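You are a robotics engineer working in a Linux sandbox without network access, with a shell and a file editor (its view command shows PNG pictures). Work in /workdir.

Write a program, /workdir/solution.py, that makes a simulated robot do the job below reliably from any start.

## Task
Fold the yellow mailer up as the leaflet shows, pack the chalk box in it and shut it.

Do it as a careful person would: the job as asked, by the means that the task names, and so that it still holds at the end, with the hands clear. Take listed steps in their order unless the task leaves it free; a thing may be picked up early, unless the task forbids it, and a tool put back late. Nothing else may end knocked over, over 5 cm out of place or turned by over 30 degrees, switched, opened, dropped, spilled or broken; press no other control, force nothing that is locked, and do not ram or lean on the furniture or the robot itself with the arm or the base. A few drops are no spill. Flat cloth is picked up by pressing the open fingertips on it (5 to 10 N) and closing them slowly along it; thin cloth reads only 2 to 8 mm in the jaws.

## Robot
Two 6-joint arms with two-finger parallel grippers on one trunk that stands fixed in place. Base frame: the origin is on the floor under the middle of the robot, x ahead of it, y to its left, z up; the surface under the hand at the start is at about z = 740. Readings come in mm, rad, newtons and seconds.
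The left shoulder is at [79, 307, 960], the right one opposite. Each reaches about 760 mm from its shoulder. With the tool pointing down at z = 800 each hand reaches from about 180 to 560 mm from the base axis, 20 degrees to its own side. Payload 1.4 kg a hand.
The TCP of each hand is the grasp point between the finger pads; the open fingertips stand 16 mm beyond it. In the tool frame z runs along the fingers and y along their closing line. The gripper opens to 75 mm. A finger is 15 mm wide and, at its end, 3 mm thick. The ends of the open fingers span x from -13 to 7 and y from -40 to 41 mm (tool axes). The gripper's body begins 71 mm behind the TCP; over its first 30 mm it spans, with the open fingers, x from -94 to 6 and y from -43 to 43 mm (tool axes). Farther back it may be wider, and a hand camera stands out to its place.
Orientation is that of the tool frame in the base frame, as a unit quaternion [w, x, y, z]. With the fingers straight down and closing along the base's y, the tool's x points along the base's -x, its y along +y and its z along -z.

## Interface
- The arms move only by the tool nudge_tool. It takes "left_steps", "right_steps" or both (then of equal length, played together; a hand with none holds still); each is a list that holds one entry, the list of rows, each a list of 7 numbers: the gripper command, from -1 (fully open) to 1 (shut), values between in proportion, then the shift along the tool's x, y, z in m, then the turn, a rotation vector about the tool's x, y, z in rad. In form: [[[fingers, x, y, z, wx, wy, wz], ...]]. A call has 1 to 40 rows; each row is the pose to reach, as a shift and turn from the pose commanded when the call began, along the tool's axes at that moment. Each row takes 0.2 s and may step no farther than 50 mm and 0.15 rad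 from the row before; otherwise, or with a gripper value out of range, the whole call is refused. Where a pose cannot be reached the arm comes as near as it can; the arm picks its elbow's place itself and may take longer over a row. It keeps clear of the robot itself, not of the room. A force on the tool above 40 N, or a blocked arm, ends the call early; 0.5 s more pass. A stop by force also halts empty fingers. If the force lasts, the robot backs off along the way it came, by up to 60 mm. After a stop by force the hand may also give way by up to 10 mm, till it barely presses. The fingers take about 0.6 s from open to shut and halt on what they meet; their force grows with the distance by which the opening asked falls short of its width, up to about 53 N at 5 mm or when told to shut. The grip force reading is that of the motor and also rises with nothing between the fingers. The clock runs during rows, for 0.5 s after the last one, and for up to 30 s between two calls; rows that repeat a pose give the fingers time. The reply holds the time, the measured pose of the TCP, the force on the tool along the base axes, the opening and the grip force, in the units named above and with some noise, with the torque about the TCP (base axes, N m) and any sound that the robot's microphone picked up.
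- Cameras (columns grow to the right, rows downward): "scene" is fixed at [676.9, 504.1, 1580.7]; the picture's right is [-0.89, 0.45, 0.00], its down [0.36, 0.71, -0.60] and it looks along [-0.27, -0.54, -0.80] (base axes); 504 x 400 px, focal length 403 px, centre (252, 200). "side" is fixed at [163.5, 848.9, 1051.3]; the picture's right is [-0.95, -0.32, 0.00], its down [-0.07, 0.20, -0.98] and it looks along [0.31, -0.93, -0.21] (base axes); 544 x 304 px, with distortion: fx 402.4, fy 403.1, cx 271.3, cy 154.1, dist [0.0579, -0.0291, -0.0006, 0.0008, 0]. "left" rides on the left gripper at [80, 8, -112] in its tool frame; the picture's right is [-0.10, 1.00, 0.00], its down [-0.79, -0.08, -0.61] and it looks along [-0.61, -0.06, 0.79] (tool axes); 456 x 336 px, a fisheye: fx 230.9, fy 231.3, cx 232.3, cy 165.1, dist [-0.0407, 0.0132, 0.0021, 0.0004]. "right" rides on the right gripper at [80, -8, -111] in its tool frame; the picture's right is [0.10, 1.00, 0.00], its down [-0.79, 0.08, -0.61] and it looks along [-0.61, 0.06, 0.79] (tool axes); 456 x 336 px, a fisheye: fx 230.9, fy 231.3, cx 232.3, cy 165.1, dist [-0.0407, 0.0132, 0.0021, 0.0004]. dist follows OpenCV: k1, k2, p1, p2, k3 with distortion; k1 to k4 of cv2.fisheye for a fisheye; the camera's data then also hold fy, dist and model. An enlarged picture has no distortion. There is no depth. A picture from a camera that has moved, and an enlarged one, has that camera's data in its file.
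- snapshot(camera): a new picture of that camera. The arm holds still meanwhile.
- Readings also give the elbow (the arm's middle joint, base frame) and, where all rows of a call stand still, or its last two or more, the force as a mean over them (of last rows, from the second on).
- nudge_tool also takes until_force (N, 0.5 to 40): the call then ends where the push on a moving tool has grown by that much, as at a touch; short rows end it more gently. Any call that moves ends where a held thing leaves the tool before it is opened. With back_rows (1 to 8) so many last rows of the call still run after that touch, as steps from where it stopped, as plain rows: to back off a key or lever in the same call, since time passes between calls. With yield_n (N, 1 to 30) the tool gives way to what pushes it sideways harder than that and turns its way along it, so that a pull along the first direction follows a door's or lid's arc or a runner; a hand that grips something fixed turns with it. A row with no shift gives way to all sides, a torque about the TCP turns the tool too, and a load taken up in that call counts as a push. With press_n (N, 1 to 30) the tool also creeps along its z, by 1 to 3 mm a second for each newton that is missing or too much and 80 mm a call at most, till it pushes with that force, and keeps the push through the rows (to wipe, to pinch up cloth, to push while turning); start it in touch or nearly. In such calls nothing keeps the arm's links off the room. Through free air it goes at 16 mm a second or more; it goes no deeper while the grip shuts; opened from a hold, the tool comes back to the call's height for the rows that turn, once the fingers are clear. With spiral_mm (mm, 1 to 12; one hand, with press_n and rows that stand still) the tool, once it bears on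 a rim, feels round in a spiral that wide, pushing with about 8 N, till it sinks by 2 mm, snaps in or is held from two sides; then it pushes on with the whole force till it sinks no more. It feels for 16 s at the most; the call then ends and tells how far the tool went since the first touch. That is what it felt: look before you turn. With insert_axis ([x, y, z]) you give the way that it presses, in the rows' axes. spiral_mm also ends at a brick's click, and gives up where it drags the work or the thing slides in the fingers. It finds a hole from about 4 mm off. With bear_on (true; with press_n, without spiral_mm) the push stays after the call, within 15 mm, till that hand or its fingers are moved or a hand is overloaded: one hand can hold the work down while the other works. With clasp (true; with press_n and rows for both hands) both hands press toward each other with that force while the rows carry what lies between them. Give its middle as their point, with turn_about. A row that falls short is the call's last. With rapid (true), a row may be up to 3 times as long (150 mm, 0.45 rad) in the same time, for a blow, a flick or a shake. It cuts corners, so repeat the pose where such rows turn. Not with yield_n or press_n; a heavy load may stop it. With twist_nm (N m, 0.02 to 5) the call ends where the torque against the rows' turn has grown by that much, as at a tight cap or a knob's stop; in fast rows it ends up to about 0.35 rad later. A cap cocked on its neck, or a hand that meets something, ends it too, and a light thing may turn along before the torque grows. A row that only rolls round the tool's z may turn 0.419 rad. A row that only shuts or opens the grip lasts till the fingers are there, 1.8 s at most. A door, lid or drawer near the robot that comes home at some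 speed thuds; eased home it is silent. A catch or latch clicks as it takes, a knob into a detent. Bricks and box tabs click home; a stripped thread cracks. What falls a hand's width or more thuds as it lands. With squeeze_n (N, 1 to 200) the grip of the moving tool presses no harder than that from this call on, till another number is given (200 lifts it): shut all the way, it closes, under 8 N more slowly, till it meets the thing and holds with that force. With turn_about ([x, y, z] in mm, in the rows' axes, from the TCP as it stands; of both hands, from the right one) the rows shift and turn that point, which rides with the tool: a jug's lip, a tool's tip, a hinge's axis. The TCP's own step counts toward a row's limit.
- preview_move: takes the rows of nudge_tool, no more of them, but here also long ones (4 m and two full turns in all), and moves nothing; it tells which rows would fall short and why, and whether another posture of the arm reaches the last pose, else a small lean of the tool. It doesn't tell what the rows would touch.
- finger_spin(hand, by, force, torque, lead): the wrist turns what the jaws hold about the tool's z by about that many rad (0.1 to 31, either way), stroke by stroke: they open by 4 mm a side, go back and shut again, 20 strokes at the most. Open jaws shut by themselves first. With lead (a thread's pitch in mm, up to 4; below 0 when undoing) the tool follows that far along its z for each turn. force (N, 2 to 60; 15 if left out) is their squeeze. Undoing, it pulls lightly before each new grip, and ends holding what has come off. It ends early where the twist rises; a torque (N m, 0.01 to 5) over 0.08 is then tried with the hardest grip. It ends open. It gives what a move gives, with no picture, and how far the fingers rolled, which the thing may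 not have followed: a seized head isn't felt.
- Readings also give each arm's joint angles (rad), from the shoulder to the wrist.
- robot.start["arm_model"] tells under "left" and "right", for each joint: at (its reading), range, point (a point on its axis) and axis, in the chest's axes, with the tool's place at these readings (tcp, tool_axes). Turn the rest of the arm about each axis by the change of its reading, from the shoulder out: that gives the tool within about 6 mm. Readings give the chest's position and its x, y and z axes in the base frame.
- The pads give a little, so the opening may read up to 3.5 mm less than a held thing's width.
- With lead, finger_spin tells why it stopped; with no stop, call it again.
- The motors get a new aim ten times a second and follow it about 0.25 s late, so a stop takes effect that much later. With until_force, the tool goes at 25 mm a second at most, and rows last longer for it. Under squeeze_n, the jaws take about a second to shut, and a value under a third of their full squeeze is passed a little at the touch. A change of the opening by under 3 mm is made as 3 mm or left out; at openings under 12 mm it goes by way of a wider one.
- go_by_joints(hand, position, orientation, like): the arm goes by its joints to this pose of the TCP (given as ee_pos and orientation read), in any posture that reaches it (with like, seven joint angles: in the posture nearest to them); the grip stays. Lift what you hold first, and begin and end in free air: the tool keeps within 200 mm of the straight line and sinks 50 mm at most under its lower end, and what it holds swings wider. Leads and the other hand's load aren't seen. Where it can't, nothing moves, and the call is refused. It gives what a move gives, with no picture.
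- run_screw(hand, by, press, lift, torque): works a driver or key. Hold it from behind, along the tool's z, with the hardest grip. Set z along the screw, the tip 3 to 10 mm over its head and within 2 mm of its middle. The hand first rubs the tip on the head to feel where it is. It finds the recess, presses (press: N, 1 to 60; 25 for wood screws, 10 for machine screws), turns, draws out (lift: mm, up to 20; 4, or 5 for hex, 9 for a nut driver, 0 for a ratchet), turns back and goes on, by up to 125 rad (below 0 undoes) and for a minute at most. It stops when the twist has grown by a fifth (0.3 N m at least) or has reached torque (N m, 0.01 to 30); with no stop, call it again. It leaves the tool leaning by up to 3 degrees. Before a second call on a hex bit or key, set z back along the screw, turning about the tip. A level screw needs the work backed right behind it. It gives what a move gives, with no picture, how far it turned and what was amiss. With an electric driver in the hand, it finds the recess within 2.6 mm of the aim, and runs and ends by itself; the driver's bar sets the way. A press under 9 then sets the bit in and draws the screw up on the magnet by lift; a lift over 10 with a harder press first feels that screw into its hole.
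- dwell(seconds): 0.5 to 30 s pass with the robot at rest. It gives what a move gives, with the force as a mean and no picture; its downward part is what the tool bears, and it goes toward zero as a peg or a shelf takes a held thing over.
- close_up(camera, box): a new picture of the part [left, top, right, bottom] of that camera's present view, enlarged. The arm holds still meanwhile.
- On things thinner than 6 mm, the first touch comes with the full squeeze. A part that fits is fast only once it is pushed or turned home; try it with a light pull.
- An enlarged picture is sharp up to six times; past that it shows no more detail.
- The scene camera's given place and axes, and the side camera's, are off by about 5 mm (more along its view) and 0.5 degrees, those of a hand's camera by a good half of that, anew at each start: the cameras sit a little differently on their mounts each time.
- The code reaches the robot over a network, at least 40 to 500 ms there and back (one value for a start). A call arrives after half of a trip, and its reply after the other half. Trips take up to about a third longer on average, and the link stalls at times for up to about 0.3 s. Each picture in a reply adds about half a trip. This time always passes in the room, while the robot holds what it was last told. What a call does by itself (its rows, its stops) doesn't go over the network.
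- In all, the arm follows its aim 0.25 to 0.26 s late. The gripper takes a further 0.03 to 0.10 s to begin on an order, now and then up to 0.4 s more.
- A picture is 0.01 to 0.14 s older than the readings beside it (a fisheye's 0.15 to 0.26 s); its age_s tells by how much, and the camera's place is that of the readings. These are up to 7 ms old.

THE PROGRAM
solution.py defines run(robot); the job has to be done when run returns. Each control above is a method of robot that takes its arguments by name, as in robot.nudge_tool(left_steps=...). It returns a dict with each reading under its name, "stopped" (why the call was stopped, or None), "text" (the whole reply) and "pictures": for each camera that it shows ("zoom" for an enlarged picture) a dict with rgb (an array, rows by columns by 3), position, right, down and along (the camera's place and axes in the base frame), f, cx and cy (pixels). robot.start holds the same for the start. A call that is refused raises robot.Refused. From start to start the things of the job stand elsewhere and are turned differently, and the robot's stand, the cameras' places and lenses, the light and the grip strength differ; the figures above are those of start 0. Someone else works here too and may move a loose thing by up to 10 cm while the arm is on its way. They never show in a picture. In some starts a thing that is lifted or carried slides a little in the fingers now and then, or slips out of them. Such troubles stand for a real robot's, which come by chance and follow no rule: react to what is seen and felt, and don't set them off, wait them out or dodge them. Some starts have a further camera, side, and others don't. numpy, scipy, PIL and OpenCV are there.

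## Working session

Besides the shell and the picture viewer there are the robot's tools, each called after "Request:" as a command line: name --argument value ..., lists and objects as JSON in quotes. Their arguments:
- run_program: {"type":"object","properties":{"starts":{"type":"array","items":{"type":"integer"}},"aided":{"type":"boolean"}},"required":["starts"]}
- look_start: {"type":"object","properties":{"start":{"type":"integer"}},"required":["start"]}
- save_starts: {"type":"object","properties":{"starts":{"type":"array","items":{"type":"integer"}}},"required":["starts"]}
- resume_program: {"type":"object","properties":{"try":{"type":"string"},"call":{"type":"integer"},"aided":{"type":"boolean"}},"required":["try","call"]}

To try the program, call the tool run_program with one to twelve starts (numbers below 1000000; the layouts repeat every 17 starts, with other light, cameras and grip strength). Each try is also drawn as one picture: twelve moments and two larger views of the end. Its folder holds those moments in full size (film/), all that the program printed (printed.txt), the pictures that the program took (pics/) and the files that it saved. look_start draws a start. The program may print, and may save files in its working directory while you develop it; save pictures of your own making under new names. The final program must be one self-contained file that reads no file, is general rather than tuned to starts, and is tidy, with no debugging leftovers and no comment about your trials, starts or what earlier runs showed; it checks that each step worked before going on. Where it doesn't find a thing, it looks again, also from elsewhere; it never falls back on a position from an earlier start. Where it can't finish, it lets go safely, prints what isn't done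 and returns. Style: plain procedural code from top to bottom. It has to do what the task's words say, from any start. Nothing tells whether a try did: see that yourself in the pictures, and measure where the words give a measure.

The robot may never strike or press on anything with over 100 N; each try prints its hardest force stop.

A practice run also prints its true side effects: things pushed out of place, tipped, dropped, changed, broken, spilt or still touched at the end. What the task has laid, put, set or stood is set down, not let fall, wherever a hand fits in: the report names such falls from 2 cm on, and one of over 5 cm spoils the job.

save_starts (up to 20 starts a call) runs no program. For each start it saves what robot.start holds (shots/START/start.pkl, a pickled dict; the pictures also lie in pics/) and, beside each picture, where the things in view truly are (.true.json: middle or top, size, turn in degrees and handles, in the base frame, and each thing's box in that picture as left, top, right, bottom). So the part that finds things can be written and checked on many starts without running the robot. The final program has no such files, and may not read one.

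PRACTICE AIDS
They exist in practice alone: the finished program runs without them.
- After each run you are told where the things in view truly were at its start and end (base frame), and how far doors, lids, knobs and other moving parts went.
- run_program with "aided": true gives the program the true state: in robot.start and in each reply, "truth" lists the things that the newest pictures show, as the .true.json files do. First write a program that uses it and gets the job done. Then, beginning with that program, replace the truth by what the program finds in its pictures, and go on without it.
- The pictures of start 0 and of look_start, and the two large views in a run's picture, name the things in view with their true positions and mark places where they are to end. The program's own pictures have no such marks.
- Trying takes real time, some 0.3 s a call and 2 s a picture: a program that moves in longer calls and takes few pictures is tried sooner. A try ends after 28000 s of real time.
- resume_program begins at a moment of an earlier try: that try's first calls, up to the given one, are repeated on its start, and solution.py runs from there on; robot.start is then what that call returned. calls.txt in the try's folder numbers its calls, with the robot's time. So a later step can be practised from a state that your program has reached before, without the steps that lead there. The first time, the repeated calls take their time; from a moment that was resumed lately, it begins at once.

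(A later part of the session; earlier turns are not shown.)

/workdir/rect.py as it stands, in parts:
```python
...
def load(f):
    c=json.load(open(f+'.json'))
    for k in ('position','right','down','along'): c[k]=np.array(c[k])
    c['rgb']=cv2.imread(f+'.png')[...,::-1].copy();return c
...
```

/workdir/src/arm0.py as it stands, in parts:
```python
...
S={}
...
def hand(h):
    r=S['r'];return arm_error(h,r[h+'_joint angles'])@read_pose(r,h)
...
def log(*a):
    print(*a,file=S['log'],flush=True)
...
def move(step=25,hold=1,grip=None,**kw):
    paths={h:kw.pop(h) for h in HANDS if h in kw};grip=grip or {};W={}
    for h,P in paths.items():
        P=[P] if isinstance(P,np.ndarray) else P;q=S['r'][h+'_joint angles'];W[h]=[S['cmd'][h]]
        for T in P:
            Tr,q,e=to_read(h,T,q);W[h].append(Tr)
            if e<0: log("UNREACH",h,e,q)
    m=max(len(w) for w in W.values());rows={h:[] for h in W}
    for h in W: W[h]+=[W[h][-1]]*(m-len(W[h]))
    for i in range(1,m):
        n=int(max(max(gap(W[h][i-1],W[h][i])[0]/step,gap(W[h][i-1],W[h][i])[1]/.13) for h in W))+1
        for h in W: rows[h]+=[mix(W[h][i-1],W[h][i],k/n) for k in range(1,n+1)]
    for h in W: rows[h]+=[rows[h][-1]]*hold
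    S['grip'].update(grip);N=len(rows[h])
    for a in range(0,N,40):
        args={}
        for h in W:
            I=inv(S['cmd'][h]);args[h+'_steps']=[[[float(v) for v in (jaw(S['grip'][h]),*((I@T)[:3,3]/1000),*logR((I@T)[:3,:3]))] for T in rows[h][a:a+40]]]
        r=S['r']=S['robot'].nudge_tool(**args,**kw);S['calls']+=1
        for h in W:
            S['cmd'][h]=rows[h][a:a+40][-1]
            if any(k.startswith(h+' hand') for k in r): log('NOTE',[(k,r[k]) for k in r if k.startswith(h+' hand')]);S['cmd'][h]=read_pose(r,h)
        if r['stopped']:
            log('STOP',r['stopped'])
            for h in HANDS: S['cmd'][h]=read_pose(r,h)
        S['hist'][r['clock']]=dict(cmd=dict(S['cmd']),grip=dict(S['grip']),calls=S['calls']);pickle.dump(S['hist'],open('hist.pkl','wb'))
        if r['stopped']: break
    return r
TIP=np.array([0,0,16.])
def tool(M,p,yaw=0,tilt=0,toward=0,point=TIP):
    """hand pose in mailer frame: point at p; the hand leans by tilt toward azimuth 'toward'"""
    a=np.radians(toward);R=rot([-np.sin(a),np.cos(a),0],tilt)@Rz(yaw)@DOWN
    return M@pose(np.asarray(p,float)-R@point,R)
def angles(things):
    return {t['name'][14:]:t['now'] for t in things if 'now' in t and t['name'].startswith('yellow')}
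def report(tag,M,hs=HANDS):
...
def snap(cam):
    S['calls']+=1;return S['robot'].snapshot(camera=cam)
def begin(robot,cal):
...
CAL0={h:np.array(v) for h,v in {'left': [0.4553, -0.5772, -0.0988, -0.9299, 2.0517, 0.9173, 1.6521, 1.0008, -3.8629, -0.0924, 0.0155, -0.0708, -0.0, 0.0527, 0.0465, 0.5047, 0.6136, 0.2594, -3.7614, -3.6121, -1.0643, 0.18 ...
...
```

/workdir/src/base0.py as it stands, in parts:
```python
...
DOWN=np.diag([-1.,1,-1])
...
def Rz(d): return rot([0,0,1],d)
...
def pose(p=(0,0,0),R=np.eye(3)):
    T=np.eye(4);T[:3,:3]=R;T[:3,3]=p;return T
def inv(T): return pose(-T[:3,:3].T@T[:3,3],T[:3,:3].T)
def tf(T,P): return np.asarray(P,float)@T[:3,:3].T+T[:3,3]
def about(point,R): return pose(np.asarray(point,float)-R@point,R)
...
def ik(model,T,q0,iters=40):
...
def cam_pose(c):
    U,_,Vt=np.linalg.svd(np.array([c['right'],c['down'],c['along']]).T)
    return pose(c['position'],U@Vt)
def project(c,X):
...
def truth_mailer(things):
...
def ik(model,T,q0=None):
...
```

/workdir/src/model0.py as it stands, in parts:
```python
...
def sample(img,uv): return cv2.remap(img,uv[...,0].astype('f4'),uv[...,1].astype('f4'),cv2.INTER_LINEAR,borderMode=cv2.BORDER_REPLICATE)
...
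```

```bash
cd /workdir; d=$(ls -d runs/*|tail -1); cat $d/log.txt
```

```text
no history
NOTE [('left hand out of reach, approached as far as the arm can', "row 2 (row 2: the arm would meet the robot's body; short by 15.0 mm and 0.0 rad)")]
7 hold | R tip[ 17.6 -70.1  -3. ] lag[ -3.5   0.9 -51.6] F[-6.6 -5.6 17.8] | fw=16.2 | M[0.4 0.1 1. ] y-74.0 t0
8 under | L tip[-99.9  49.6   5.8] lag[-0.2  0.4 -0.7] F[-0.9 -0.3  0.6] | fw=17.0 | M[0.4 0.1 1. ] y-74.0 t0
9 arc 70 | L tip[-78.   58.8  26.7] lag[10.4 -6.  11.2] F[-2.6  0.4 -2.1] | fw=45.7 | M[6.9 4.5 1. ] y-77.0 t0
10 back | L tip[-94.4  52.2   9.9] lag[ 0.4 -2.1  1.8] F[-0.1  0.7  1.8] | fw=21.9 | M[6.9 4.5 1. ] y-77.0 t0
11 arc 100 | L tip[-64.3  62.9  32.2] lag[17.8 -7.9  7.3] F[-3.6  1.8  0.5] | fw=49.9 | M[17.5  8.7  1. ] y-82.0 t0
12 back | L tip[-91.8  51.7  16.6] lag[ 0.  -1.7  1. ] F[1.5 2.9 1.7] | fw=23.3 | M[17.5  8.7  1. ] y-82.0 t0
13 arc 100 | L tip[-48.6  52.2  37.5] lag[ 0.2 -2.1  2.8] F[-1.5  0.5 -0.7] | fw=23.3 | M[17.5  8.7  1. ] y-82.0 t0
13 held | L tip[-48.5  51.8  37.8] lag[ 0.  -1.8  2.5] F[-0.3  0.6 -0.4] | fw=23.3 | M[17.8  9.7  1. ] y-82.0 t0
14 back | L tip[-91.1  52.   16.8] lag[-0.6 -2.2  0.9] F[-0.8  2.1  0.4] | fw=23.3 | M[17.8  9.7  1. ] y-82.0 t0
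15 arc 130 | L tip[-29.5  51.6  31.3] lag[-0.3 -1.6  0.2] F[-0.9  2.3  0.1] | fw=23.3 | M[17.8  9.7  1. ] y-82.0 t0
16 back | L tip[-87.9  51.   21.8] lag[-0.9 -1.2  1.3] F[-0.4 -0.2  0.4] | fw=23.3 | M[17.8  9.7  1. ] y-82.0 t0
17 arc 160 | L tip[-17.9  51.6  14.1] lag[ 0.1 -1.6  0.5] F[-0.8  1.2  0.8] | fw=23.3 | M[17.8  9.7  1. ] y-82.0 t0
18 back | L tip[-83.7  50.7  28.3] lag[-1.3 -1.1 -0.2] F[1.5 0.8 0.5] | fw=23.3 | M[17.8  9.7  1. ] y-82.0 t0
19 arc 160 | L tip[-17.1  50.6  14.2] lag[-1.  -0.9  0.4] F[-2.   3.2  0.7] | fw=23.3 | M[17.8  9.7  1. ] y-82.0 t0
19 held | L tip[-17.1  50.4  14.3] lag[-1.1 -0.7  0.3] F[-0.7  1.3  0.4] | fw=23.3 | M[17.8  9.7  1. ] y-82.0 t0
20 back | L tip[-83.8  50.8  27.2] lag[-1.2 -1.1  0.9] F[-0.1  0.6  0.6] | fw=23.3 | M[17.8  9.7  1. ] y-82.0 t0
21 arc 190 | L tip[-15.3  51.2   1.8] lag[-0.9 -1.5 -7.9] F[-0.6  0.6  7.2] | fw=23.3 | M[18.  10.6  1. ] y-82.0 t0
22 back | L tip[-79.5  51.1  31.4] lag[-0.8 -1.3  0.9] F[0.6 0.7 0.5] | fw=23.3 | M[18.  10.6  1. ] y-82.0 t0
23 arc 190 | L tip[-16.1  51.    2.1] lag[-0.1 -1.1 -8.2] F[-1.8  3.6  4.6] | fw=23.3 | M[18.  10.6  1. ] y-82.0 t0
23 held | L tip[-16.1  51.2   2.1] lag[-0.1 -1.2 -8.2] F[-1.7  2.4  3.9] | fw=23.3 | M[18.  10.6  1. ] y-82.0 t0
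24 back | L tip[-79.6  50.3  32. ] lag[-1.  -0.5  0.3] F[ 0.6 -0.8 -0.3] | fw=23.3 | M[18.  10.6  1. ] y-82.0 t0
24 20s | L tip[-80.1  50.4  31.7] lag[-0.5 -0.5  0.5] F[0.2 0.5 0.5] | fw=23.2 | M[18.3 11.6  1. ] y-82.0 t0
```

```bash
cd /workdir
cat > src/e3.py <<'E'
def run(robot):
    begin(robot,CAL0);M=truth_mailer(robot.start['truth'])
    def rep(t): report(t+' op%.1f lean%.1f'%(S['r']['left_opening'],-np.degrees(np.arcsin((inv(M)@hand('left'))[0,2]))),M,('left',))
    def P(M,a,r=24,dz=0,v=30): return tool(M,[-56-r*np.cos(np.radians(a)),v,dz+.8+r*np.sin(np.radians(a))],yaw=-90,tilt=a-90,toward=0)
    move(right=tool(M,[15,-70,60],0,30,-90));move(right=pose([300,-330,980],DOWN),step=40)
    move(left=tool(M,[-80,30,60],-90,-20,0),grip=dict(left=50));snap('left')
    move(left=tool(M,[-88,30,40],-90,-35,0),grip=dict(left=40))
    move(left=tool(M,[-84,30,15],-90,-35,0),step=8);rep('around')
    move(left=tool(M,[-84,30,12],-90,-35,0),grip=dict(left=0),hold=4,squeeze_n=200);rep('pinch')
    M=truth_mailer(S['r']['truth']);H=inv(M)@hand('left');t=tf(H,TIP);r=np.hypot(t[0]+56,t[2]-.8);log('r',r)
    move(left=[P(M,a,r,-6) for a in (65,75,85,90)]);rep('90')
    M2=M@about([-56,30,0],Rz(35));move(left=P(M2,90,r,-2),step=10);M=truth_mailer(S['r']['truth']);rep('turned')
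    a0=90
    for a1,wait in ((90,0),(110,0),(130,0),(130,10),(150,0),(150,0),(150,10)):
        move(left=[P(M,a,r,-8) for a in np.arange(a0+7,a1,7)]+[P(M,a1,r,-8)]);rep('fold %d'%a1)
        if wait: S['r']=S['robot'].dwell(seconds=float(wait));rep('held')
        move(left=[P(M,a,r,-3) for a in np.arange(a1-7,a1-40,-7)]+[P(M,a1-40,r)],hold=0)
        move(left=P(M,a1-40,r+6),grip=dict(left=70),hold=3);rep('free')
        M=truth_mailer(S['r']['truth']);a0=max(55,angles(S['r']['truth'])['front wall']);r=24
        move(left=P(M,a0,r),grip=dict(left=40));move(left=P(M,a0,r),grip=dict(left=0),hold=3)
E
cat src/base0.py src/model0.py src/arm0.py src/e3.py > solution.py; tail -3 runs/018_start0/calls.txt
```

```text
88 213.0 s dwell
89 215.9 s nudge_tool
90 236.8 s dwell
```

Request:
resume_program --try "018_start0" --call 89 --aided true

```text
start 0: the program ran to its end; ended at 316 s after 46 calls; force stops 0; side effects: none; picture: runs/019_start0/film.png
truly, at the start (base frame, mm): yellow mailer middle [360.0, -37.0, 741.0], turned -73.0 degrees; chalk box middle [449.0, -312.0, 752.0], turned -96.0 degrees; yellow mailer inside top [363.0, -36.0, 742.0], turned -73.0 degrees; yellow mailer right front ear middle [318.0, -173.0, 741.0], turned to -0.0 degrees (shut 90.0, open 0.0); bed knob middle [284.0, 565.0, 753.0], turned 90.0 degrees; yellow mailer right inner wall middle [413.0, -207.0, 741.0], turned to 0.0 degrees (shut 90.0, open 0.0); yellow mailer right wall top middle [404.0, -180.0, 741.0], turned to 0.0 degrees (shut 90.0, open 0.0); yellow mailer right outer wall middle [396.0, -153.0, 741.0], turned to 0.0 degrees (shut 90.0, open 0.0); bed knob middle [324.0, 615.0, 753.0], turned 90.0 degrees; yellow mailer front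 wall middle [282.0, -61.0, 741.0], turned to 0.0 degrees (shut 90.0, open 0.0); tennis ball middle [537.0, 387.0, 773.0], turned 82.0 degrees; yellow mailer right back ear middle [471.0, -125.0, 741.0], turned to 0.0 degrees (shut 90.0, open 0.0); crown board middle [474.0, 575.0, 744.0], turned -89.0 degrees; shelf divider middle [314.0, 690.0, 767.0], turned -85.0 degrees; yellow mailer back wall middle [438.0, -12.0, 741.0], turned to -0.0 degrees (shut 90.0, open 0.0); yellow mailer left inner wall middle [307.0, 133.0, 741.0], turned to 0.0 degrees (shut 90.0, open 0.0)
truly, at the end (base frame, mm): yellow mailer middle [416.0, 2.0, 741.0], turned -82.0 degrees; chalk box middle [449.0, -312.0, 752.0], turned -96.0 degrees; yellow mailer inside top [420.0, 3.0, 742.0], turned -82.0 degrees; yellow mailer front wall middle [336.0, -9.0, 747.0], turned to 13.5 degrees (shut 90.0, open 0.0); yellow mailer left front ear middle [321.0, 108.0, 747.0], turned to 0.1 degrees (shut 90.0, open 0.0); yellow mailer left outer wall middle [400.0, 123.0, 741.0], turned to 0.1 degrees (shut 90.0, open 0.0); yellow mailer left wall top middle [396.0, 151.0, 741.0], turned to -0.0 degrees (shut 90.0, open 0.0); yellow mailer right front ear middle [354.0, -126.0, 747.0], turned to 0.0 degrees (shut 90.0, open 0.0); yellow mailer back wall middle [498.0, 13.0, 741.0], turned to -0.1 degrees (shut 90.0, open 0.0); yellow mailer left inner wall middle [392.0, 179.0, 741.0], turned to -0.0 degrees (shut 90.0, open 0.0); yellow mailer right outer wall middle [433.0, -119.0, 741.0], turned to 0.0 degrees (shut 90.0, open 0.0); yellow mailer left back ear middle [480.0, 130.0, 741.0], turned to 0.2 degrees (shut 90.0, open 0.0); yellow mailer right wall top middle [437.0, -147.0, 741.0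], turned to -0.0 degrees (shut 90.0, open 0.0); yellow mailer right back ear middle [512.0, -104.0, 741.0], turned to 0.2 degrees (shut 90.0, open 0.0); yellow mailer right inner wall middle [441.0, -174.0, 741.0], turned to -0.0 degrees (shut 90.0, open 0.0); yellow mailer lid middle [578.0, 24.0, 741.0], turned to 0.1 degrees (shut 90.0, open 0.0)
truly, parts that move: yellow mailer right front ear turns from 90 (shut) to 0 (open) degrees: -0 at the start, -0 to 0.1 on the way, 0 at the end; yellow mailer right inner wall turns from 90 (shut) to 0 (open) degrees: 0 at the start, 0 to 0 on the way, -0 at the end; yellow mailer right wall top turns from 90 (shut) to 0 (open) degrees: 0 at the start, -0.1 to 0 on the way, -0 at the end; yellow mailer right outer wall turns from 90 (shut) to 0 (open) degrees: 0 at the start, 0 to 0.2 on the way, 0 at the end; yellow mailer front wall turns from 90 (shut) to 0 (open) degrees: 0 at the start, 0 to 49.9 on the way, 13.5 at the end; yellow mailer right back ear turns from 90 (shut) to 0 (open) degrees: 0 at the start, 0 to 0.2 on the way, 0.2 at the end; yellow mailer back wall turns from 90 (shut) to 0 (open) degrees: -0 at the start, -2.6 to -0 on the way, -0.1 at the end; yellow mailer left inner wall turns from 90 (shut) to 0 (open) degrees: 0 at the start, 0 to 0 on the way, -0 at the end
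```

```bash
cd /workdir; d=$(ls -d runs/*|tail -1); cut -c1-200 $d/log.txt
```

```text
resumed /workdir/runs/018_start0/hist.pkl
30 around op40.5 lean-34.9 | L tip[-85.2  31.5  15.5] lag[ 1.4 -1.3 -0.6] F[-1.3  0.6  1.9] | bw=-2.6 fw=3.1 l=-1.5 | M[3.1 0.6 3. ] y-83.0 t2
31 pinch op0.0 lean-34.9 | L tip[-85.1  30.8  12. ] lag[ 1.1 -0.6 -0. ] F[-1.   0.9  1.8] | fw=12.9 | M[5.1 0.3 1. ] y-83.0 t0
r 36.104551041136425
32 90 op0.0 lean-0.4 | L tip[-54.9  32.   30.2] lag[-0.7 -2.   0.8] F[-6.6  5.1  1.4] | fw=13.4 | M[ 0.2 -0.   1. ] y-83.0 t0
33 turned op0.0 lean-0.1 | L tip[-55.6  30.7  33.1] lag[-0.3 -0.6  1.8] F[ 2.5 -2.8 -0.1] | fw=13.4 | M[ 0.2 -0.   1. ] y-83.0 t0
34 fold 90 op0.0 lean0.2 | L tip[-55.8  32.4  24.9] lag[ 0.1 -2.2  4. ] F[ 1.2 -3.   0.1] | fw=13.4 | M[ 0.2 -0.   1. ] y-83.0 t0
36 free op69.4 lean-40.4 | L tip[-80.8  31.7  31.5] lag[-2.  -1.9  1.7] F[ 0.6 -1.6 -1.2] | bw=-0.9 fw=7.5 | M[-10.7   1.4   2. ] y-83.0 t1
39 fold 110 op0.0 lean19.5 | L tip[-47.5  31.8  15.1] lag[ 0.1 -1.7  0.2] F[-1.9  1.9  0.6] | fw=13.5 | M[ 0.6 -0.1  1. ] y-83.0 t0
41 free op69.9 lean-20.0 | L tip[-65.5  32.   25.9] lag[-0.5 -2.   3.1] F[ 0.9 -1.6 -0.5] | fw=13.4 | M[-2.4  0.3  1. ] y-83.0 t0
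UNREACH left -0.08143028007562991 [ 0.6  1.4  0.   0.5  1.6  1.2 -0.9]
UNREACH left -2.1365013134150095 [ 0.6  1.6  0.   0.2  1.8  1.1 -0.9]
UNREACH left -2.266706488463396 [ 0.6  1.6  0.   0.2  1.9  1.1 -1. ]
NOTE [('left hand out of reach, approached as far as the arm can', 'row 10 (row 10: joint 4 at its end (1 is at the shoulder); short by 7.0 mm and 0.14 rad)')]
44 fold 130 op0.0 lean26.5 | L tip[-45.6  32.3  13.2] lag[0. 0. 0.] F[-10.2   8.7   1.6] | fw=13.6 | M[-0.4  0.1  1. ] y-83.0 t0
UNREACH left -2.0863846623527875 [ 0.6  1.5  0.   0.2  1.8  1.1 -0.9]
NOTE [('left hand out of reach, approached as far as the arm can', 'row 1 (row 1: joint 4 at its end (1 is at the shoulder); short by 7.0 mm and 0.105 rad)')]
46 free op69.9 lean0.4 | L tip[-57.1  31.7  27.7] lag[ 1.1 -1.5  3.1] F[ 1.4 -1.1 -0.8] | fw=13.6 | M[1.7 0.8 1. ] y-83.0 t0
UNREACH left -0.0879820948706016 [ 0.6  1.4  0.   0.5  1.6  1.2 -0.9]
UNREACH left -2.1401972793930755 [ 0.6  1.6  0.   0.2  1.8  1.1 -0.9]
UNREACH left -2.270557338205865 [ 0.6  1.6  0.   0.2  1.9  1.1 -1. ]
NOTE [('left hand out of reach, approached as far as the arm can', 'row 10 (row 10: joint 4 at its end (1 is at the shoulder); short by 7.0 mm and 0.14 rad)')]
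49 fold 130 op0.0 lean26.6 | L tip[-47.   32.8  14.9] lag[0. 0. 0.] F[-2.4  2.5  0.2] | fw=13.6 | M[0.4 0.1 1. ] y-83.0 t0
49 held op0.0 lean26.6 | L tip[-46.8  32.8  14.9] lag[-0.2  0.   0. ] F[-2.4  1.9  0.5] | fw=13.6 | M[0.4 0.1 1. ] y-83.0 t0
UNREACH left -2.090014629523801 [ 0.6  1.5  0.   0.2  1.8  1.1 -0.9]
UNREACH left -0.0036517120775259038 [ 0.6  1.3  0.   0.7  1.5  1.2 -0.9]
NOTE [('left hand out of reach, approached as far as the arm can', 'row 1 (row 1: joint 4 at its end (1 is at the shoulder); short by 7.0 mm and 0.105 rad)')]
51 free op70.2 lean0.3 | L tip[-55.8  29.9  28.6] lag[-0.4 -0.1  2.3] F[ 2.8 -3.6 -1. ] | fw=13.6 | M[0.4 0.1 1. ] y-83.0 t0
UNREACH left -0.09851229906853476 [ 0.6  1.4  0.   0.5  1.6  1.2 -0.9]
UNREACH left -2.145732105411777 [ 0.6  1.6  0.   0.2  1.8  1.1 -0.9]
UNREACH left -2.3294244660994177 [ 0.6  1.6  0.   0.2  1.9  1.1 -1. ]
UNREACH left -2.515875763454172 [ 0.6  1.6  0.   0.2  2.   1.  -1.1]
UNREACH left -2.701958398786826 [ 0.5  1.7  0.   0.2  2.1  1.  -1.2]
UNREACH left -2.8068494477254133 [ 0.5  1.7  0.   0.2  2.2  1.  -1.2]
NOTE [('left hand out of reach, approached as far as the arm can', 'row 10 (row 10: joint 4 at its end (1 is at the shoulder); short by 7.0 mm and 0.157 rad)')]
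54 fold 150 op0.0 lean26.0 | L tip[-45.7  30.7  15.4] lag[0. 0. 0.] F[ 3.5 -2.7 -1.1] | fw=13.5 | M[-0.4  0.1  1. ] y-83.0 t0
UNREACH left -2.6189453464292054 [ 0.5  1.7  0.   0.2  2.1  1.  -1.1]
UNREACH left -2.434163641262919 [ 0.6  1.6  0.   0.2  2.   1.  -1.1]
UNREACH left -2.25010396640529 [ 0.6  1.6  0.   0.2  1.9  1.1 -1. ]
UNREACH left -2.0697573145931782 [ 0.6  1.5  0.   0.2  1.8  1.2 -0.9]
NOTE [('left hand out of reach, approached as far as the arm can', 'row 1 (row 1: joint 4 at its end (1 is at the shoulder); short by 5.0 mm and 0.105 rad)')]
56 free op69.9 lean20.3 | L tip[-46.9  30.9  27.2] lag[ 1.2 -0.8  1.8] F[ 1.1 -0.8 -0.3] | fw=13.5 | M[-0.4  0.1  1. ] y-83.0 t0
UNREACH left -0.09851229906854275 [ 0.6  1.4  0.   0.5  1.6  1.2 -0.9]
UNREACH left -2.1457321054117777 [ 0.6  1.6  0.   0.2  1.8  1.1 -0.9]
UNREACH left -2.3294244660994177 [ 0.6  1.6  0.   0.2  1.9  1.1 -1. ]
UNREACH left -2.5158757634541704 [ 0.6  1.6  0.   0.2  2.   1.  -1.1]
UNREACH left -2.701958398786827 [ 0.5  1.7  0.   0.2  2.1  1.  -1.2]
UNREACH left -2.8068494477254173 [ 0.5  1.7  0.   0.2  2.2  1.  -1.2]
NOTE [('left hand out of reach, approached as far as the arm can', 'row 10 (row 10: joint 4 at its end (1 is at the shoulder); short by 7.0 mm and 0.157 rad)')]
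59 fold 150 op0.0 lean26.5 | L tip[-46.9  31.5  14.6] lag[0. 0. 0.] F[-2.9  1.5  0.4] | fw=13.6 | M[-0.4  0.1  1. ] y-83.0 t0
UNREACH left -2.618944161457647 [ 0.5  1.7  0.   0.2  2.1  1.  -1.1]
UNREACH left -2.4341636389980073 [ 0.6  1.6  0.   0.2  2.   1.  -1.1]
UNREACH left -2.250103966403889 [ 0.6  1.6  0.   0.2  1.9  1.1 -1. ]
UNREACH left -2.0697573145931876 [ 0.6  1.5  0.   0.2  1.8  1.2 -0.9]
NOTE [('left hand out of reach, approached as far as the arm can', 'row 1 (row 1: joint 4 at its end (1 is at the shoulder); short by 5.0 mm and 0.105 rad)')]
61 free op69.7 lean20.6 | L tip[-45.7  30.8  25.1] lag[-0.1 -0.9  3.9] F[ 1.4 -0.9 -0.9] | fw=13.6 | M[-0.4  0.1  1. ] y-83.0 t0
UNREACH left -0.08836689036878465 [ 0.6  1.4  0.   0.5  1.6  1.2 -0.9]
UNREACH left -2.1403077165716953 [ 0.6  1.6  0.   0.2  1.8  1.1 -0.9]
UNREACH left -2.323682212751672 [ 0.6  1.6  0.   0.2  1.9  1.1 -1. ]
UNREACH left -2.509854263557832 [ 0.6  1.6  0.   0.2  2.   1.  -1.1]
UNREACH left -2.6956997881858458 [ 0.5  1.7  0.   0.2  2.1  1.  -1.2]
UNREACH left -2.800475756990873 [ 0.5  1.7  0.   0.2  2.2  1.  -1.2]
NOTE [('left hand out of reach, approached as far as the arm can', 'row 10 (row 10: joint 4 at its end (1 is at the shoulder); short by 7.0 mm and 0.14 rad)')]
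64 fold 150 op0.0 lean26.8 | L tip[-46.8  31.1  13.9] lag[0. 0. 0.] F[-2.6  1.9  0.7] | fw=13.5 | M[-0.6  0.1  1. ] y-82.0 t0
64 held op0.0 lean26.8 | L tip[-46.7  31.   13.8] lag[-0.1  0.   0.1] F[-2.3  1.9  0.7] | fw=13.5 | M[-0.6  0.1  1. ] y-82.0 t0
UNREACH left -2.6127827368149523 [ 0.5  1.7  0.   0.2  2.1  1.  -1.1]
UNREACH left -2.4282574488952657 [ 0.6  1.6  0.   0.2  2.   1.  -1.1]
UNREACH left -2.2444934449175777 [ 0.6  1.6  0.   0.2  1.9  1.1 -1. ]
UNREACH left -2.064476187250353 [ 0.6  1.5  0.   0.2  1.8  1.2 -0.9]
NOTE [('left hand out of reach, approached as far as the arm can', 'row 1 (row 1: joint 4 at its end (1 is at the shoulder); short by 5.0 mm and 0.105 rad)')]
66 free op69.9 lean20.7 | L tip[-44.8  31.   25.6] lag[-1.  -1.2  3.4] F[ 3.4 -2.8 -0.8] | fw=13.5 | M[-0.6  0.1  1. ] y-82.0 t0
```

```bash
cd /workdir; python3 - <<'E'
s=open('src/arm0.py').read()
s=s.replace("""            if e<0: log("UNREACH",h,e,q)
""","""            worst=min(worst,e)
        if worst<0: log("UNREACH",h,round(worst,2))
""").replace("W[h]=[S['cmd'][h]]\n","W[h]=[S['cmd'][h]];worst=1\n")
s=s.replace("log('NOTE',[(k,r[k]) for k in r if k.startswith(h+' hand')])","log('NOTE',h,[r[k][-70:] for k in r if k.startswith(h+' hand')])")
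open('src/arm0.py','w').write(s)
E
cat src/base0.py src/model0.py src/arm0.py src/coll.py > lib.py
cat > t2.py <<'E'
from lib import *
st=pickle.load(open('shots/0/start.pkl','rb'));m=st['arm_model']['left']
print(np.array(m['range']).T, m['at'])
for c in ((400,30),(330,30),(330,130)):
  for az in (0,20,35,50,90):
    M=pose([*c,740],Rz(az));ok=[]
    for a in range(10,175,5):
        T=tool(M,[-56-24*np.cos(np.radians(a)),30,.8+24*np.sin(np.radians(a))],yaw=-90,tilt=a-90,toward=0)
        if ik(m,T)[1]>0.02: ok.append(a)
    print(c,az,ok[0],ok[-1])
E
python3 t2.py
```

```text
[[-2.6 -1.5  0.   0.  -1.5  0.  -2.1]
 [ 3.   2.1  0.   3.1  1.5  3.1  2.1]] [-0.34802, 0.1103, 0.0, 1.83085, 1.19712, 1.58092, -0.3461]
(400, 30) 0 10 120
(400, 30) 20 10 125
(400, 30) 35 20 135
(400, 30) 50 45 155
(400, 30) 90 80 170
(330, 30) 0 10 130
(330, 30) 20 10 140
(330, 30) 35 25 150
(330, 30) 50 40 165
(330, 30) 90 70 170
(330, 130) 0 10 135
(330, 130) 20 10 145
(330, 130) 35 10 150
(330, 130) 50 20 160
(330, 130) 90 55 170
```

```bash
cd /workdir; cat > src/e3.py <<'E'
def run(robot):
    begin(robot,CAL0);M=truth_mailer(robot.start['truth'])
    def rep(t):
        H=inv(M)@hand('left');log(S['calls'],t,'op%.1f lean%.1f'%(S['r']['left_opening'],-np.degrees(np.arcsin(H[0,2]))),tf(H,TIP),angles(S['r']['truth'])['front wall'],'clock',S['r']['clock'])
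    def P(M,a,r=24,dz=0,v=30,lean=None): return tool(M,[-56-r*np.cos(np.radians(a)),v,dz+.8+r*np.sin(np.radians(a))],yaw=-90,tilt=a-90 if lean is None else lean,toward=0)
    move(right=tool(M,[15,-70,60],0,30,-90));move(right=pose([300,-330,980],DOWN),step=40)
    move(left=tool(M,[-100,30,60],-90,-20,0),grip=dict(left=26));snap('left')
    move(left=[P(M,23,68,25,lean=-38),P(M,23,62,lean=-38)])
    move(left=P(M,23,30,lean=-38),step=6);rep('around')
    move(left=P(M,23,30,lean=-38),grip=dict(left=0),hold=4,squeeze_n=200);rep('pinch')
    if S['r']['left_opening']<.3 and angles(S['r']['truth'])['front wall']<35: return
    M=truth_mailer(S['r']['truth']);H=inv(M)@hand('left');t=tf(H,TIP);r=np.hypot(t[0]+56,t[2]-.8);log('r',r)
    move(left=[P(M,a,r,-6) for a in (60,65,70)]);rep('70')
    M2=pose([350,40,740],Rz(45));move(left=P(M2,70,r,-2),step=10);M=truth_mailer(S['r']['truth']);rep('turned')
    a0=70
    for a1,wait in ((70,0),(90,0),(90,10),(110,0),(130,0),(150,0),(150,0),(150,10)):
        move(left=[P(M,a,r,-8) for a in np.arange(a0+7,a1,7)]+[P(M,a1,r,-8)]);rep('fold %d'%a1)
        if wait: S['r']=S['robot'].dwell(seconds=float(wait));rep('held')
        b=max(50,a1-45)
        move(left=[P(M,a,r,-3) for a in np.arange(a1-7,b,-7)]+[P(M,b,r)],hold=0)
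        move(left=P(M,b,r+10),grip=dict(left=50),hold=3);rep('free')
        M=truth_mailer(S['r']['truth']);th=angles(S['r']['truth'])['front wall'];a0=max(50,th);r=26
        move(left=P(M,th,r,lean=a0-90),grip=dict(left=30));move(left=P(M,th,r,lean=a0-90),grip=dict(left=0),hold=3)
E
cat src/base0.py src/model0.py src/arm0.py src/e3.py > solution.py
```

```text
(no output)
```

Request:
resume_program --try "018_start0" --call 89 --aided true

```text
start 0: the program ran to its end; ended at 325 s after 51 calls; force stops 0; side effects: present front is still touched; picture: runs/020_start0/film.png
truly, at the start (base frame, mm): yellow mailer middle [360.0, -37.0, 741.0], turned -73.0 degrees; chalk box middle [449.0, -312.0, 752.0], turned -96.0 degrees; yellow mailer inside top [363.0, -36.0, 742.0], turned -73.0 degrees; yellow mailer right front ear middle [318.0, -173.0, 741.0], turned to -0.0 degrees (shut 90.0, open 0.0); bed knob middle [284.0, 565.0, 753.0], turned 90.0 degrees; yellow mailer right inner wall middle [413.0, -207.0, 741.0], turned to 0.0 degrees (shut 90.0, open 0.0); yellow mailer right wall top middle [404.0, -180.0, 741.0], turned to 0.0 degrees (shut 90.0, open 0.0); yellow mailer right outer wall middle [396.0, -153.0, 741.0], turned to 0.0 degrees (shut 90.0, open 0.0); bed knob middle [324.0, 615.0, 753.0], turned 90.0 degrees; yellow mailer front wall middle [282.0, -61.0, 741.0], turned to 0.0 degrees (shut 90.0, open 0.0); tennis ball middle [537.0, 387.0, 773.0], turned 82.0 degrees; yellow mailer right back ear middle [471.0, -125.0, 741.0], turned to 0.0 degrees (shut 90.0, open 0.0); crown board middle [474.0, 575.0, 744.0], turned -89.0 degrees; shelf divider middle [314.0, 690.0, 767.0], turned -85.0 degrees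; yellow mailer back wall middle [438.0, -12.0, 741.0], turned to -0.0 degrees (shut 90.0, open 0.0); yellow mailer left inner wall middle [307.0, 133.0, 741.0], turned to 0.0 degrees (shut 90.0, open 0.0)
truly, at the end (base frame, mm): yellow mailer middle [381.0, 57.0, 741.0], turned -47.0 degrees; chalk box middle [449.0, -312.0, 752.0], turned -96.0 degrees; yellow mailer inside top [383.0, 60.0, 742.0], turned -47.0 degrees; yellow mailer front wall middle [339.0, 18.0, 767.0], turned to 87.4 degrees (shut 90.0, open 0.0); yellow mailer left front ear middle [258.0, 103.0, 766.0], turned to -1.1 degrees (shut 90.0, open 0.0); yellow mailer left outer wall middle [297.0, 146.0, 741.0], turned to 0.2 degrees (shut 90.0, open 0.0); yellow mailer left wall top middle [277.0, 167.0, 741.0], turned to 0.0 degrees (shut 90.0, open 0.0); yellow mailer back wall middle [440.0, 114.0, 741.0], turned to -0.0 degrees (shut 90.0, open 0.0); yellow mailer right front ear middle [420.0, -68.0, 765.0], turned to -1.1 degrees (shut 90.0, open 0.0); yellow mailer left inner wall middle [258.0, 187.0, 741.0], turned to -0.0 degrees (shut 90.0, open 0.0); yellow mailer left back ear middle [358.0, 198.0, 741.0], turned to 0.8 degrees (shut 90.0, open 0.0); yellow mailer right outer wall middle [464.0, -31.0, 741.0], turned to 0.0 degrees (shut 90.0, open 0.0); yellow mailer right wall top middle [484.0, -52.0, 741.0], turned to 0.0 degrees (shut 90.0, open 0.0); yellow mailer right back ear middle [520.0, 27.0, 741.0], turned to 0.3 degrees (shut 90.0, open 0.0); yellow mailer right inner wall middle [503.0, -72.0, 741.0], turned to -0.0 degrees (shut 90.0, open 0.0); yellow mailer lid middle [499.0, 169.0, 741.0], turned to 0.0 degrees (shut 90.0, open 0.0)
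truly, parts that move: yellow mailer right front ear turns from 90 (shut) to 0 (open) degrees: -0 at the start, -13.1 to -0 on the way, -1.1 at the end; yellow mailer right inner wall turns from 90 (shut) to 0 (open) degrees: 0 at the start, 0 to 0 on the way, -0 at the end; yellow mailer right wall top turns from 90 (shut) to 0 (open) degrees: 0 at the start, -0.1 to 0 on the way, 0 at the end; yellow mailer right outer wall turns from 90 (shut) to 0 (open) degrees: 0 at the start, 0 to 0.2 on the way, 0 at the end; yellow mailer front wall turns from 90 (shut) to 0 (open) degrees: 0 at the start, 0 to 147.1 on the way, 87.4 at the end; yellow mailer right back ear turns from 90 (shut) to 0 (open) degrees: 0 at the start, 0 to 0.3 on the way, 0.3 at the end; yellow mailer back wall turns from 90 (shut) to 0 (open) degrees: -0 at the start, -0.1 to 3.5 on the way, -0 at the end; yellow mailer left inner wall turns from 90 (shut) to 0 (open) degrees: 0 at the start, 0 to 0 on the way, -0 at the end
```

```bash
cd /workdir; d=$(ls -d runs/*|tail -1); cut -c1-200 $d/log.txt
```

```text
resumed /workdir/runs/018_start0/hist.pkl
30 around op25.9 lean-38.2 [-83.7  32.3  12. ] 23.3 clock 226.4
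31 pinch op1.6 lean-41.2 [-75.8  29.   23.2] 48.1 clock 228.2
r 29.759990905308126
32 70 op1.6 lean-21.6 [-63.4  32.2  28.5] 67.7 clock 229.9
33 turned op1.6 lean-21.8 [-68.9  32.8  29.5] 67.6 clock 232.3
34 fold 70 op1.6 lean-21.4 [-65.1  32.4  28.4] 68.1 clock 233.4
36 free op49.7 lean-40.4 [-79.7  29.7  30.5] 36.2 clock 236.1
39 fold 90 op1.4 lean-0.8 [-53.5  29.2  26.5] 88.8 clock 240.8
41 free op49.7 lean-40.7 [-75.8  31.8  25.1] 43.5 clock 244.3
44 fold 90 op1.4 lean-0.8 [-55.2  28.1  25.9] 89.0 clock 249.1
44 held op1.4 lean-0.8 [-55.1  28.2  26. ] 89.1 clock 259.7
46 free op50.0 lean-40.4 [-77.3  31.8  25.9] 49.8 clock 263.0
49 fold 110 op1.4 lean19.6 [-45.9  28.5  25.7] 109.4 clock 268.4
51 free op49.7 lean-25.4 [-68.9  32.8  29.6] 56.7 clock 272.0
54 fold 130 op1.4 lean40.1 [-39.6  29.8  19.7] 130.2 clock 278.0
56 free op50.2 lean-5.2 [-57.5  32.9  32.7] 66.4 clock 281.6
59 fold 150 op1.6 lean60.0 [-32.7  28.8  21.2] 145.7 clock 288.0
61 free op49.7 lean15.0 [-46.8  33.6  31.3] 76.0 clock 291.5
64 fold 150 op1.6 lean60.2 [-32.1  28.8  20.6] 146.3 clock 297.9
66 free op50.5 lean14.8 [-46.6  33.6  30.2] 80.4 clock 301.5
69 fold 150 op1.4 lean59.6 [-31.7  29.2  21.1] 145.7 clock 307.7
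69 held op1.4 lean59.5 [-31.6  28.9  18.6] 147.1 clock 318.3
71 free op49.7 lean15.5 [-47.5  33.6  31. ] 87.4 clock 321.9
```

```bash
cd /workdir
grep " 268.4 s" runs/020_start0/calls.txt
cat > src/e3.py <<'E'
def run(robot):
    begin(robot,CAL0);M=truth_mailer(robot.start['truth'])
    def rep(t): log(S['calls'],t,angles(S['r']['truth'])['front wall'],'clock',S['r']['clock'])
    def P(M,a,r=24,dz=0,v=30,lean=None): return tool(M,[-56-r*np.cos(np.radians(a)),v,dz+.8+r*np.sin(np.radians(a))],yaw=-90,tilt=a-90 if lean is None else lean,toward=0)
    a0=110;r=26
    for a1,wait in ((120,0),(120,1),(120,1),(120,3)):
        move(left=[P(M,a,r,-8) for a in np.arange(a0+7,a1,7)]+[P(M,a1,r,-8)]);rep('fold %d'%a1)
        for k in range(wait): S['r']=S['robot'].dwell(seconds=30.);rep('held')
        b=75
        move(left=[P(M,a,r,-3) for a in np.arange(a1-7,b,-7)]+[P(M,b,r)],hold=0)
        move(left=P(M,b,r+10),grip=dict(left=50),hold=3);rep('free')
        if wait==3: break
        M=truth_mailer(S['r']['truth']);th=angles(S['r']['truth'])['front wall'];a0=max(50,th)
        move(left=P(M,th,r,lean=a0-90),grip=dict(left=30));move(left=P(M,th,r,lean=a0-90),grip=dict(left=0),hold=3)
    for k in range(2): S['r']=S['robot'].dwell(seconds=30.);rep('rest')
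E
cat src/base0.py src/model0.py src/arm0.py src/e3.py > solution.py
```

```text
115 268.4 s nudge_tool
```

Request:
resume_program --try "020_start0" --call 115 --aided true

```text
start 0: the program ran to its end; ended at 514 s after 25 calls; force stops 0; side effects: none; picture: runs/021_start0/film.png
truly, at the start (base frame, mm): yellow mailer middle [360.0, -37.0, 741.0], turned -73.0 degrees; chalk box middle [449.0, -312.0, 752.0], turned -96.0 degrees; yellow mailer inside top [363.0, -36.0, 742.0], turned -73.0 degrees; yellow mailer right front ear middle [318.0, -173.0, 741.0], turned to -0.0 degrees (shut 90.0, open 0.0); bed knob middle [284.0, 565.0, 753.0], turned 90.0 degrees; yellow mailer right inner wall middle [413.0, -207.0, 741.0], turned to 0.0 degrees (shut 90.0, open 0.0); yellow mailer right wall top middle [404.0, -180.0, 741.0], turned to 0.0 degrees (shut 90.0, open 0.0); yellow mailer right outer wall middle [396.0, -153.0, 741.0], turned to 0.0 degrees (shut 90.0, open 0.0); bed knob middle [324.0, 615.0, 753.0], turned 90.0 degrees; yellow mailer front wall middle [282.0, -61.0, 741.0], turned to 0.0 degrees (shut 90.0, open 0.0); tennis ball middle [537.0, 387.0, 773.0], turned 82.0 degrees; yellow mailer right back ear middle [471.0, -125.0, 741.0], turned to 0.0 degrees (shut 90.0, open 0.0); crown board middle [474.0, 575.0, 744.0], turned -89.0 degrees; shelf divider middle [314.0, 690.0, 767.0], turned -85.0 degrees; yellow mailer back wall middle [438.0, -12.0, 741.0], turned to -0.0 degrees (shut 90.0, open 0.0); yellow mailer left inner wall middle [307.0, 133.0, 741.0], turned to 0.0 degrees (shut 90.0, open 0.0)
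truly, at the end (base frame, mm): yellow mailer middle [376.0, 54.0, 741.0], turned -47.0 degrees; chalk box middle [449.0, -312.0, 752.0], turned -96.0 degrees; yellow mailer inside top [379.0, 57.0, 742.0], turned -47.0 degrees; yellow mailer front wall middle [328.0, 11.0, 765.0], turned to 70.9 degrees (shut 90.0, open 0.0); yellow mailer left front ear middle [249.0, 97.0, 764.0], turned to 0.1 degrees (shut 90.0, open 0.0); yellow mailer left outer wall middle [293.0, 144.0, 741.0], turned to 0.1 degrees (shut 90.0, open 0.0); yellow mailer left wall top middle [274.0, 165.0, 741.0], turned to -0.0 degrees (shut 90.0, open 0.0); yellow mailer right front ear middle [409.0, -76.0, 764.0], turned to 0.0 degrees (shut 90.0, open 0.0); yellow mailer back wall middle [436.0, 110.0, 741.0], turned to -0.0 degrees (shut 90.0, open 0.0); yellow mailer left inner wall middle [255.0, 185.0, 741.0], turned to -0.0 degrees (shut 90.0, open 0.0); yellow mailer right outer wall middle [458.0, -35.0, 741.0], turned to 0.1 degrees (shut 90.0, open 0.0); yellow mailer left back ear middle [355.0, 195.0, 741.0], turned to 0.7 degrees (shut 90.0, open 0.0); yellow mailer right wall top middle [478.0, -56.0, 741.0], turned to -0.1 degrees (shut 90.0, open 0.0); yellow mailer right back ear middle [515.0, 22.0, 741.0], turned to 0.2 degrees (shut 90.0, open 0.0); yellow mailer right inner wall middle [497.0, -77.0, 741.0], turned to -0.1 degrees (shut 90.0, open 0.0); yellow mailer lid middle [495.0, 165.0, 741.0], turned to 0.0 degrees (shut 90.0, open 0.0)
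truly, parts that move: yellow mailer right front ear turns from 90 (shut) to 0 (open) degrees: -0 at the start, -0 to -0 on the way, 0 at the end; yellow mailer right inner wall turns from 90 (shut) to 0 (open) degrees: 0 at the start, -0.1 to 0 on the way, -0.1 at the end; yellow mailer right wall top turns from 90 (shut) to 0 (open) degrees: 0 at the start, -0.1 to 0 on the way, -0.1 at the end; yellow mailer right outer wall turns from 90 (shut) to 0 (open) degrees: 0 at the start, 0 to 0.2 on the way, 0.1 at the end; yellow mailer front wall turns from 90 (shut) to 0 (open) degrees: 0 at the start, 0 to 120.1 on the way, 70.9 at the end; yellow mailer right back ear turns from 90 (shut) to 0 (open) degrees: 0 at the start, 0 to 0.2 on the way, 0.2 at the end; yellow mailer back wall turns from 90 (shut) to 0 (open) degrees: -0 at the start, -0.1 to 0.2 on the way, -0 at the end; yellow mailer left inner wall turns from 90 (shut) to 0 (open) degrees: 0 at the start, 0 to 0 on the way, -0 at the end
```

```bash
cd /workdir; d=$(ls -d runs/*|tail -1); cut -c1-200 $d/log.txt
```

```text
resumed /workdir/runs/020_start0/hist.pkl
50 fold 120 120.0 clock 269.7
52 free 62.1 clock 273.3
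55 fold 120 119.8 clock 278.9
55 held 119.9 clock 309.5
57 free 70.7 clock 313.0
60 fold 120 119.9 clock 318.2
60 held 120.1 clock 348.8
62 free 70.9 clock 352.4
65 fold 120 119.7 clock 357.6
65 held 119.9 clock 388.2
65 held 120.0 clock 418.8
65 held 120.1 clock 449.4
67 free 70.9 clock 452.9
67 rest 70.9 clock 483.6
67 rest 70.9 clock 514.2
```

```bash
cd /workdir
cat tab.py | head -30; cat top.py | head -30
```

```text
import json,glob,pickle
for s in range(17):
    T={}
    for f in glob.glob(f'shots/{s}/pics/*.true.json'):
        for t in json.load(open(f))['things']: T[t['name']]=t
    d=pickle.load(open(f'shots/{s}/start.pkl','rb'))
    m=T['yellow mailer'];c=T.get('chalk box')
    print(s,m['centre'],m['size'],m['yaw'],'| chalk',c and (c['centre'],c['size'],c['yaw']),'| ball',T.get('tennis ball',{}).get('centre'),list(d['pictures']),d['left_ee_pos'],d['right_ee_pos'],d['chest position'])
names=set()
for f in glob.glob(f'shots/*/pics/*.true.json'):
    for t in json.load(open(f))['things']: names.add(t['name'])
print(sorted(names))
import pickle,numpy as np,cv2
def project(cam,P):
    d=P-cam['position'];x=d@cam['right'];y=d@cam['down'];z=d@cam['along']
    f=cam['f'];fy=cam.get('fy',f);m=cam.get('model')
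    if m=='fisheye':
        r=np.hypot(x,y)+1e-9;th=np.arctan2(r,z);k=cam['dist']
        td=th*(1+k[0]*th**2+k[1]*th**4+k[2]*th**6+k[3]*th**8)
        return np.stack([cam['cx']+f*td*x/r,cam['cy']+fy*td*y/r],-1),th<1.15
    a=x/z;b=y/z;ok=(z>0)
    if m=='radial':
        k=cam['dist'];r2=a*a+b*b;g=1+k[0]*r2+k[1]*r2**2+k[4]*r2**3;ok&=r2<1
        a,b=a*g+2*k[2]*a*b+k[3]*(r2+2*a*a),b*g+k[2]*(r2+2*b*b)+2*k[3]*a*b
    return np.stack([cam['cx']+f*a,cam['cy']+fy*b],-1),ok
if __name__=='__main__':
  for name,rng in (('a',range(9)),('b',range(9,17))):
    W=np.zeros((3*400,3*500,3),np.uint8)
    for i,s in enumerate(rng):
        d=pickle.load(open(f'shots/{s}/start.pkl','rb'))
        X,Y=np.meshgrid(950-np.arange(400)*2.4,650-np.arange(500)*2.4,indexing='ij')
        P=np.stack([X,Y,X*0+740],-1)
        out=np.zeros((400,500,3),np.uint8)
        for c in ('left','right','scene'):
            cam=d['pictures'][c];uv,ok=project(cam,P)
            h,w=cam['rgb'].shape[:2]
            ok&=(uv[...,0]>0)&(uv[...,0]<w)&(uv[...,1]>0)&(uv[...,1]<h)
            im=cv2.remap(cam['rgb'],uv[...,0].astype('f4'),uv[...,1].astype('f4'),cv2.INTER_LINEAR)
            if c=='scene': out[ok]=im[ok]
        for x in range(0,1000,200): cv2.line(out,(0,int((950-x)/2.4)),(500,int((950-x)/2.4)),(255,0,0),1)
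        for y in range(-400,601,200): cv2.line(out,(int((650-y)/2.4),0),(int((650-y)/2.4),400),(255,0,0) if y else (0,255,255),1)
        cv2.putText(out,str(s),(5,20),0,.7,(255,255,255),2)
```

```bash
cd /workdir; cat > t2.py <<'E'
from lib import *
import json,glob
for s in range(17):
    T={}
    for f in glob.glob(f'shots/{s}/pics/*.true.json'):
        for t in json.load(open(f))['things']: T[t['name']]=t
    m=T['yellow mailer'];c=T.get('chalk box')
    print(s,[int(v) for v in m['centre'][:2]],int(m['yaw']+90),'ch',c and ([int(v) for v in c['centre'][:2]],int(c['yaw'])),'ball',[int(v) for v in T.get('tennis ball',{}).get('centre',[])[:2]])
W=np.zeros((3*250,6*300,3),np.uint8)
for s in range(17):
    d=pickle.load(open(f'shots/{s}/start.pkl','rb'))
    X,Y=np.meshgrid(900-np.arange(250)*3.4,560-np.arange(300)*3.4,indexing='ij');P=np.stack([X,Y,X*0+740],-1)
    cam=d['pictures']['scene'];uv,ok=project(cam,tf(inv(cam_pose(cam)),P));out=sample(cam['rgb'],uv)*ok[...,None]
    for x in (200,400,600): cv2.line(out,(0,int((900-x)/3.4)),(300,int((900-x)/3.4)),(255,0,0),1)
    cv2.line(out,(int(560/3.4),0),(int(560/3.4),250),(0,255,255),1);cv2.putText(out,str(s),(5,20),0,.7,(255,255,255),2)
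    W[s//6*250:s//6*250+250,s%6*300:s%6*300+300]=out
cv2.imwrite('/tmp/m.png',W[...,::-1])
E
python3 t2.py
```

```text
0 [360, -37] 17 ch ([449, -312], -96) ball [537, 387]
1 [265, 226] -27 ch ([259, -53], 126) ball []
2 [349, 116] -14 ch ([375, -218], -179) ball []
3 [247, 77] -1 ch ([404, -200], 35) ball []
4 [339, 160] 26 ch ([338, -98], 33) ball []
5 [456, 195] 30 ch ([515, -186], 64) ball []
6 [389, 146] 24 ch ([444, -188], 1) ball []
7 [344, 147] 15 ch ([578, -76], -13) ball []
8 [304, 116] 6 ch ([415, -145], -44) ball []
9 [311, 85] 4 ch ([305, -177], -25) ball []
10 [362, 154] 39 ch ([484, -80], -121) ball [487, 478]
11 [333, 106] -31 ch ([355, -111], 172) ball []
12 [325, 185] 35 ch ([387, -152], 139) ball []
13 [278, 150] 9 ch ([292, -92], 59) ball []
14 [439, 271] -21 ch ([644, -101], 151) ball []
15 [295, 62] 26 ch ([242, -260], 35) ball []
16 [341, 119] -21 ch ([399, -85], -126) ball []
```

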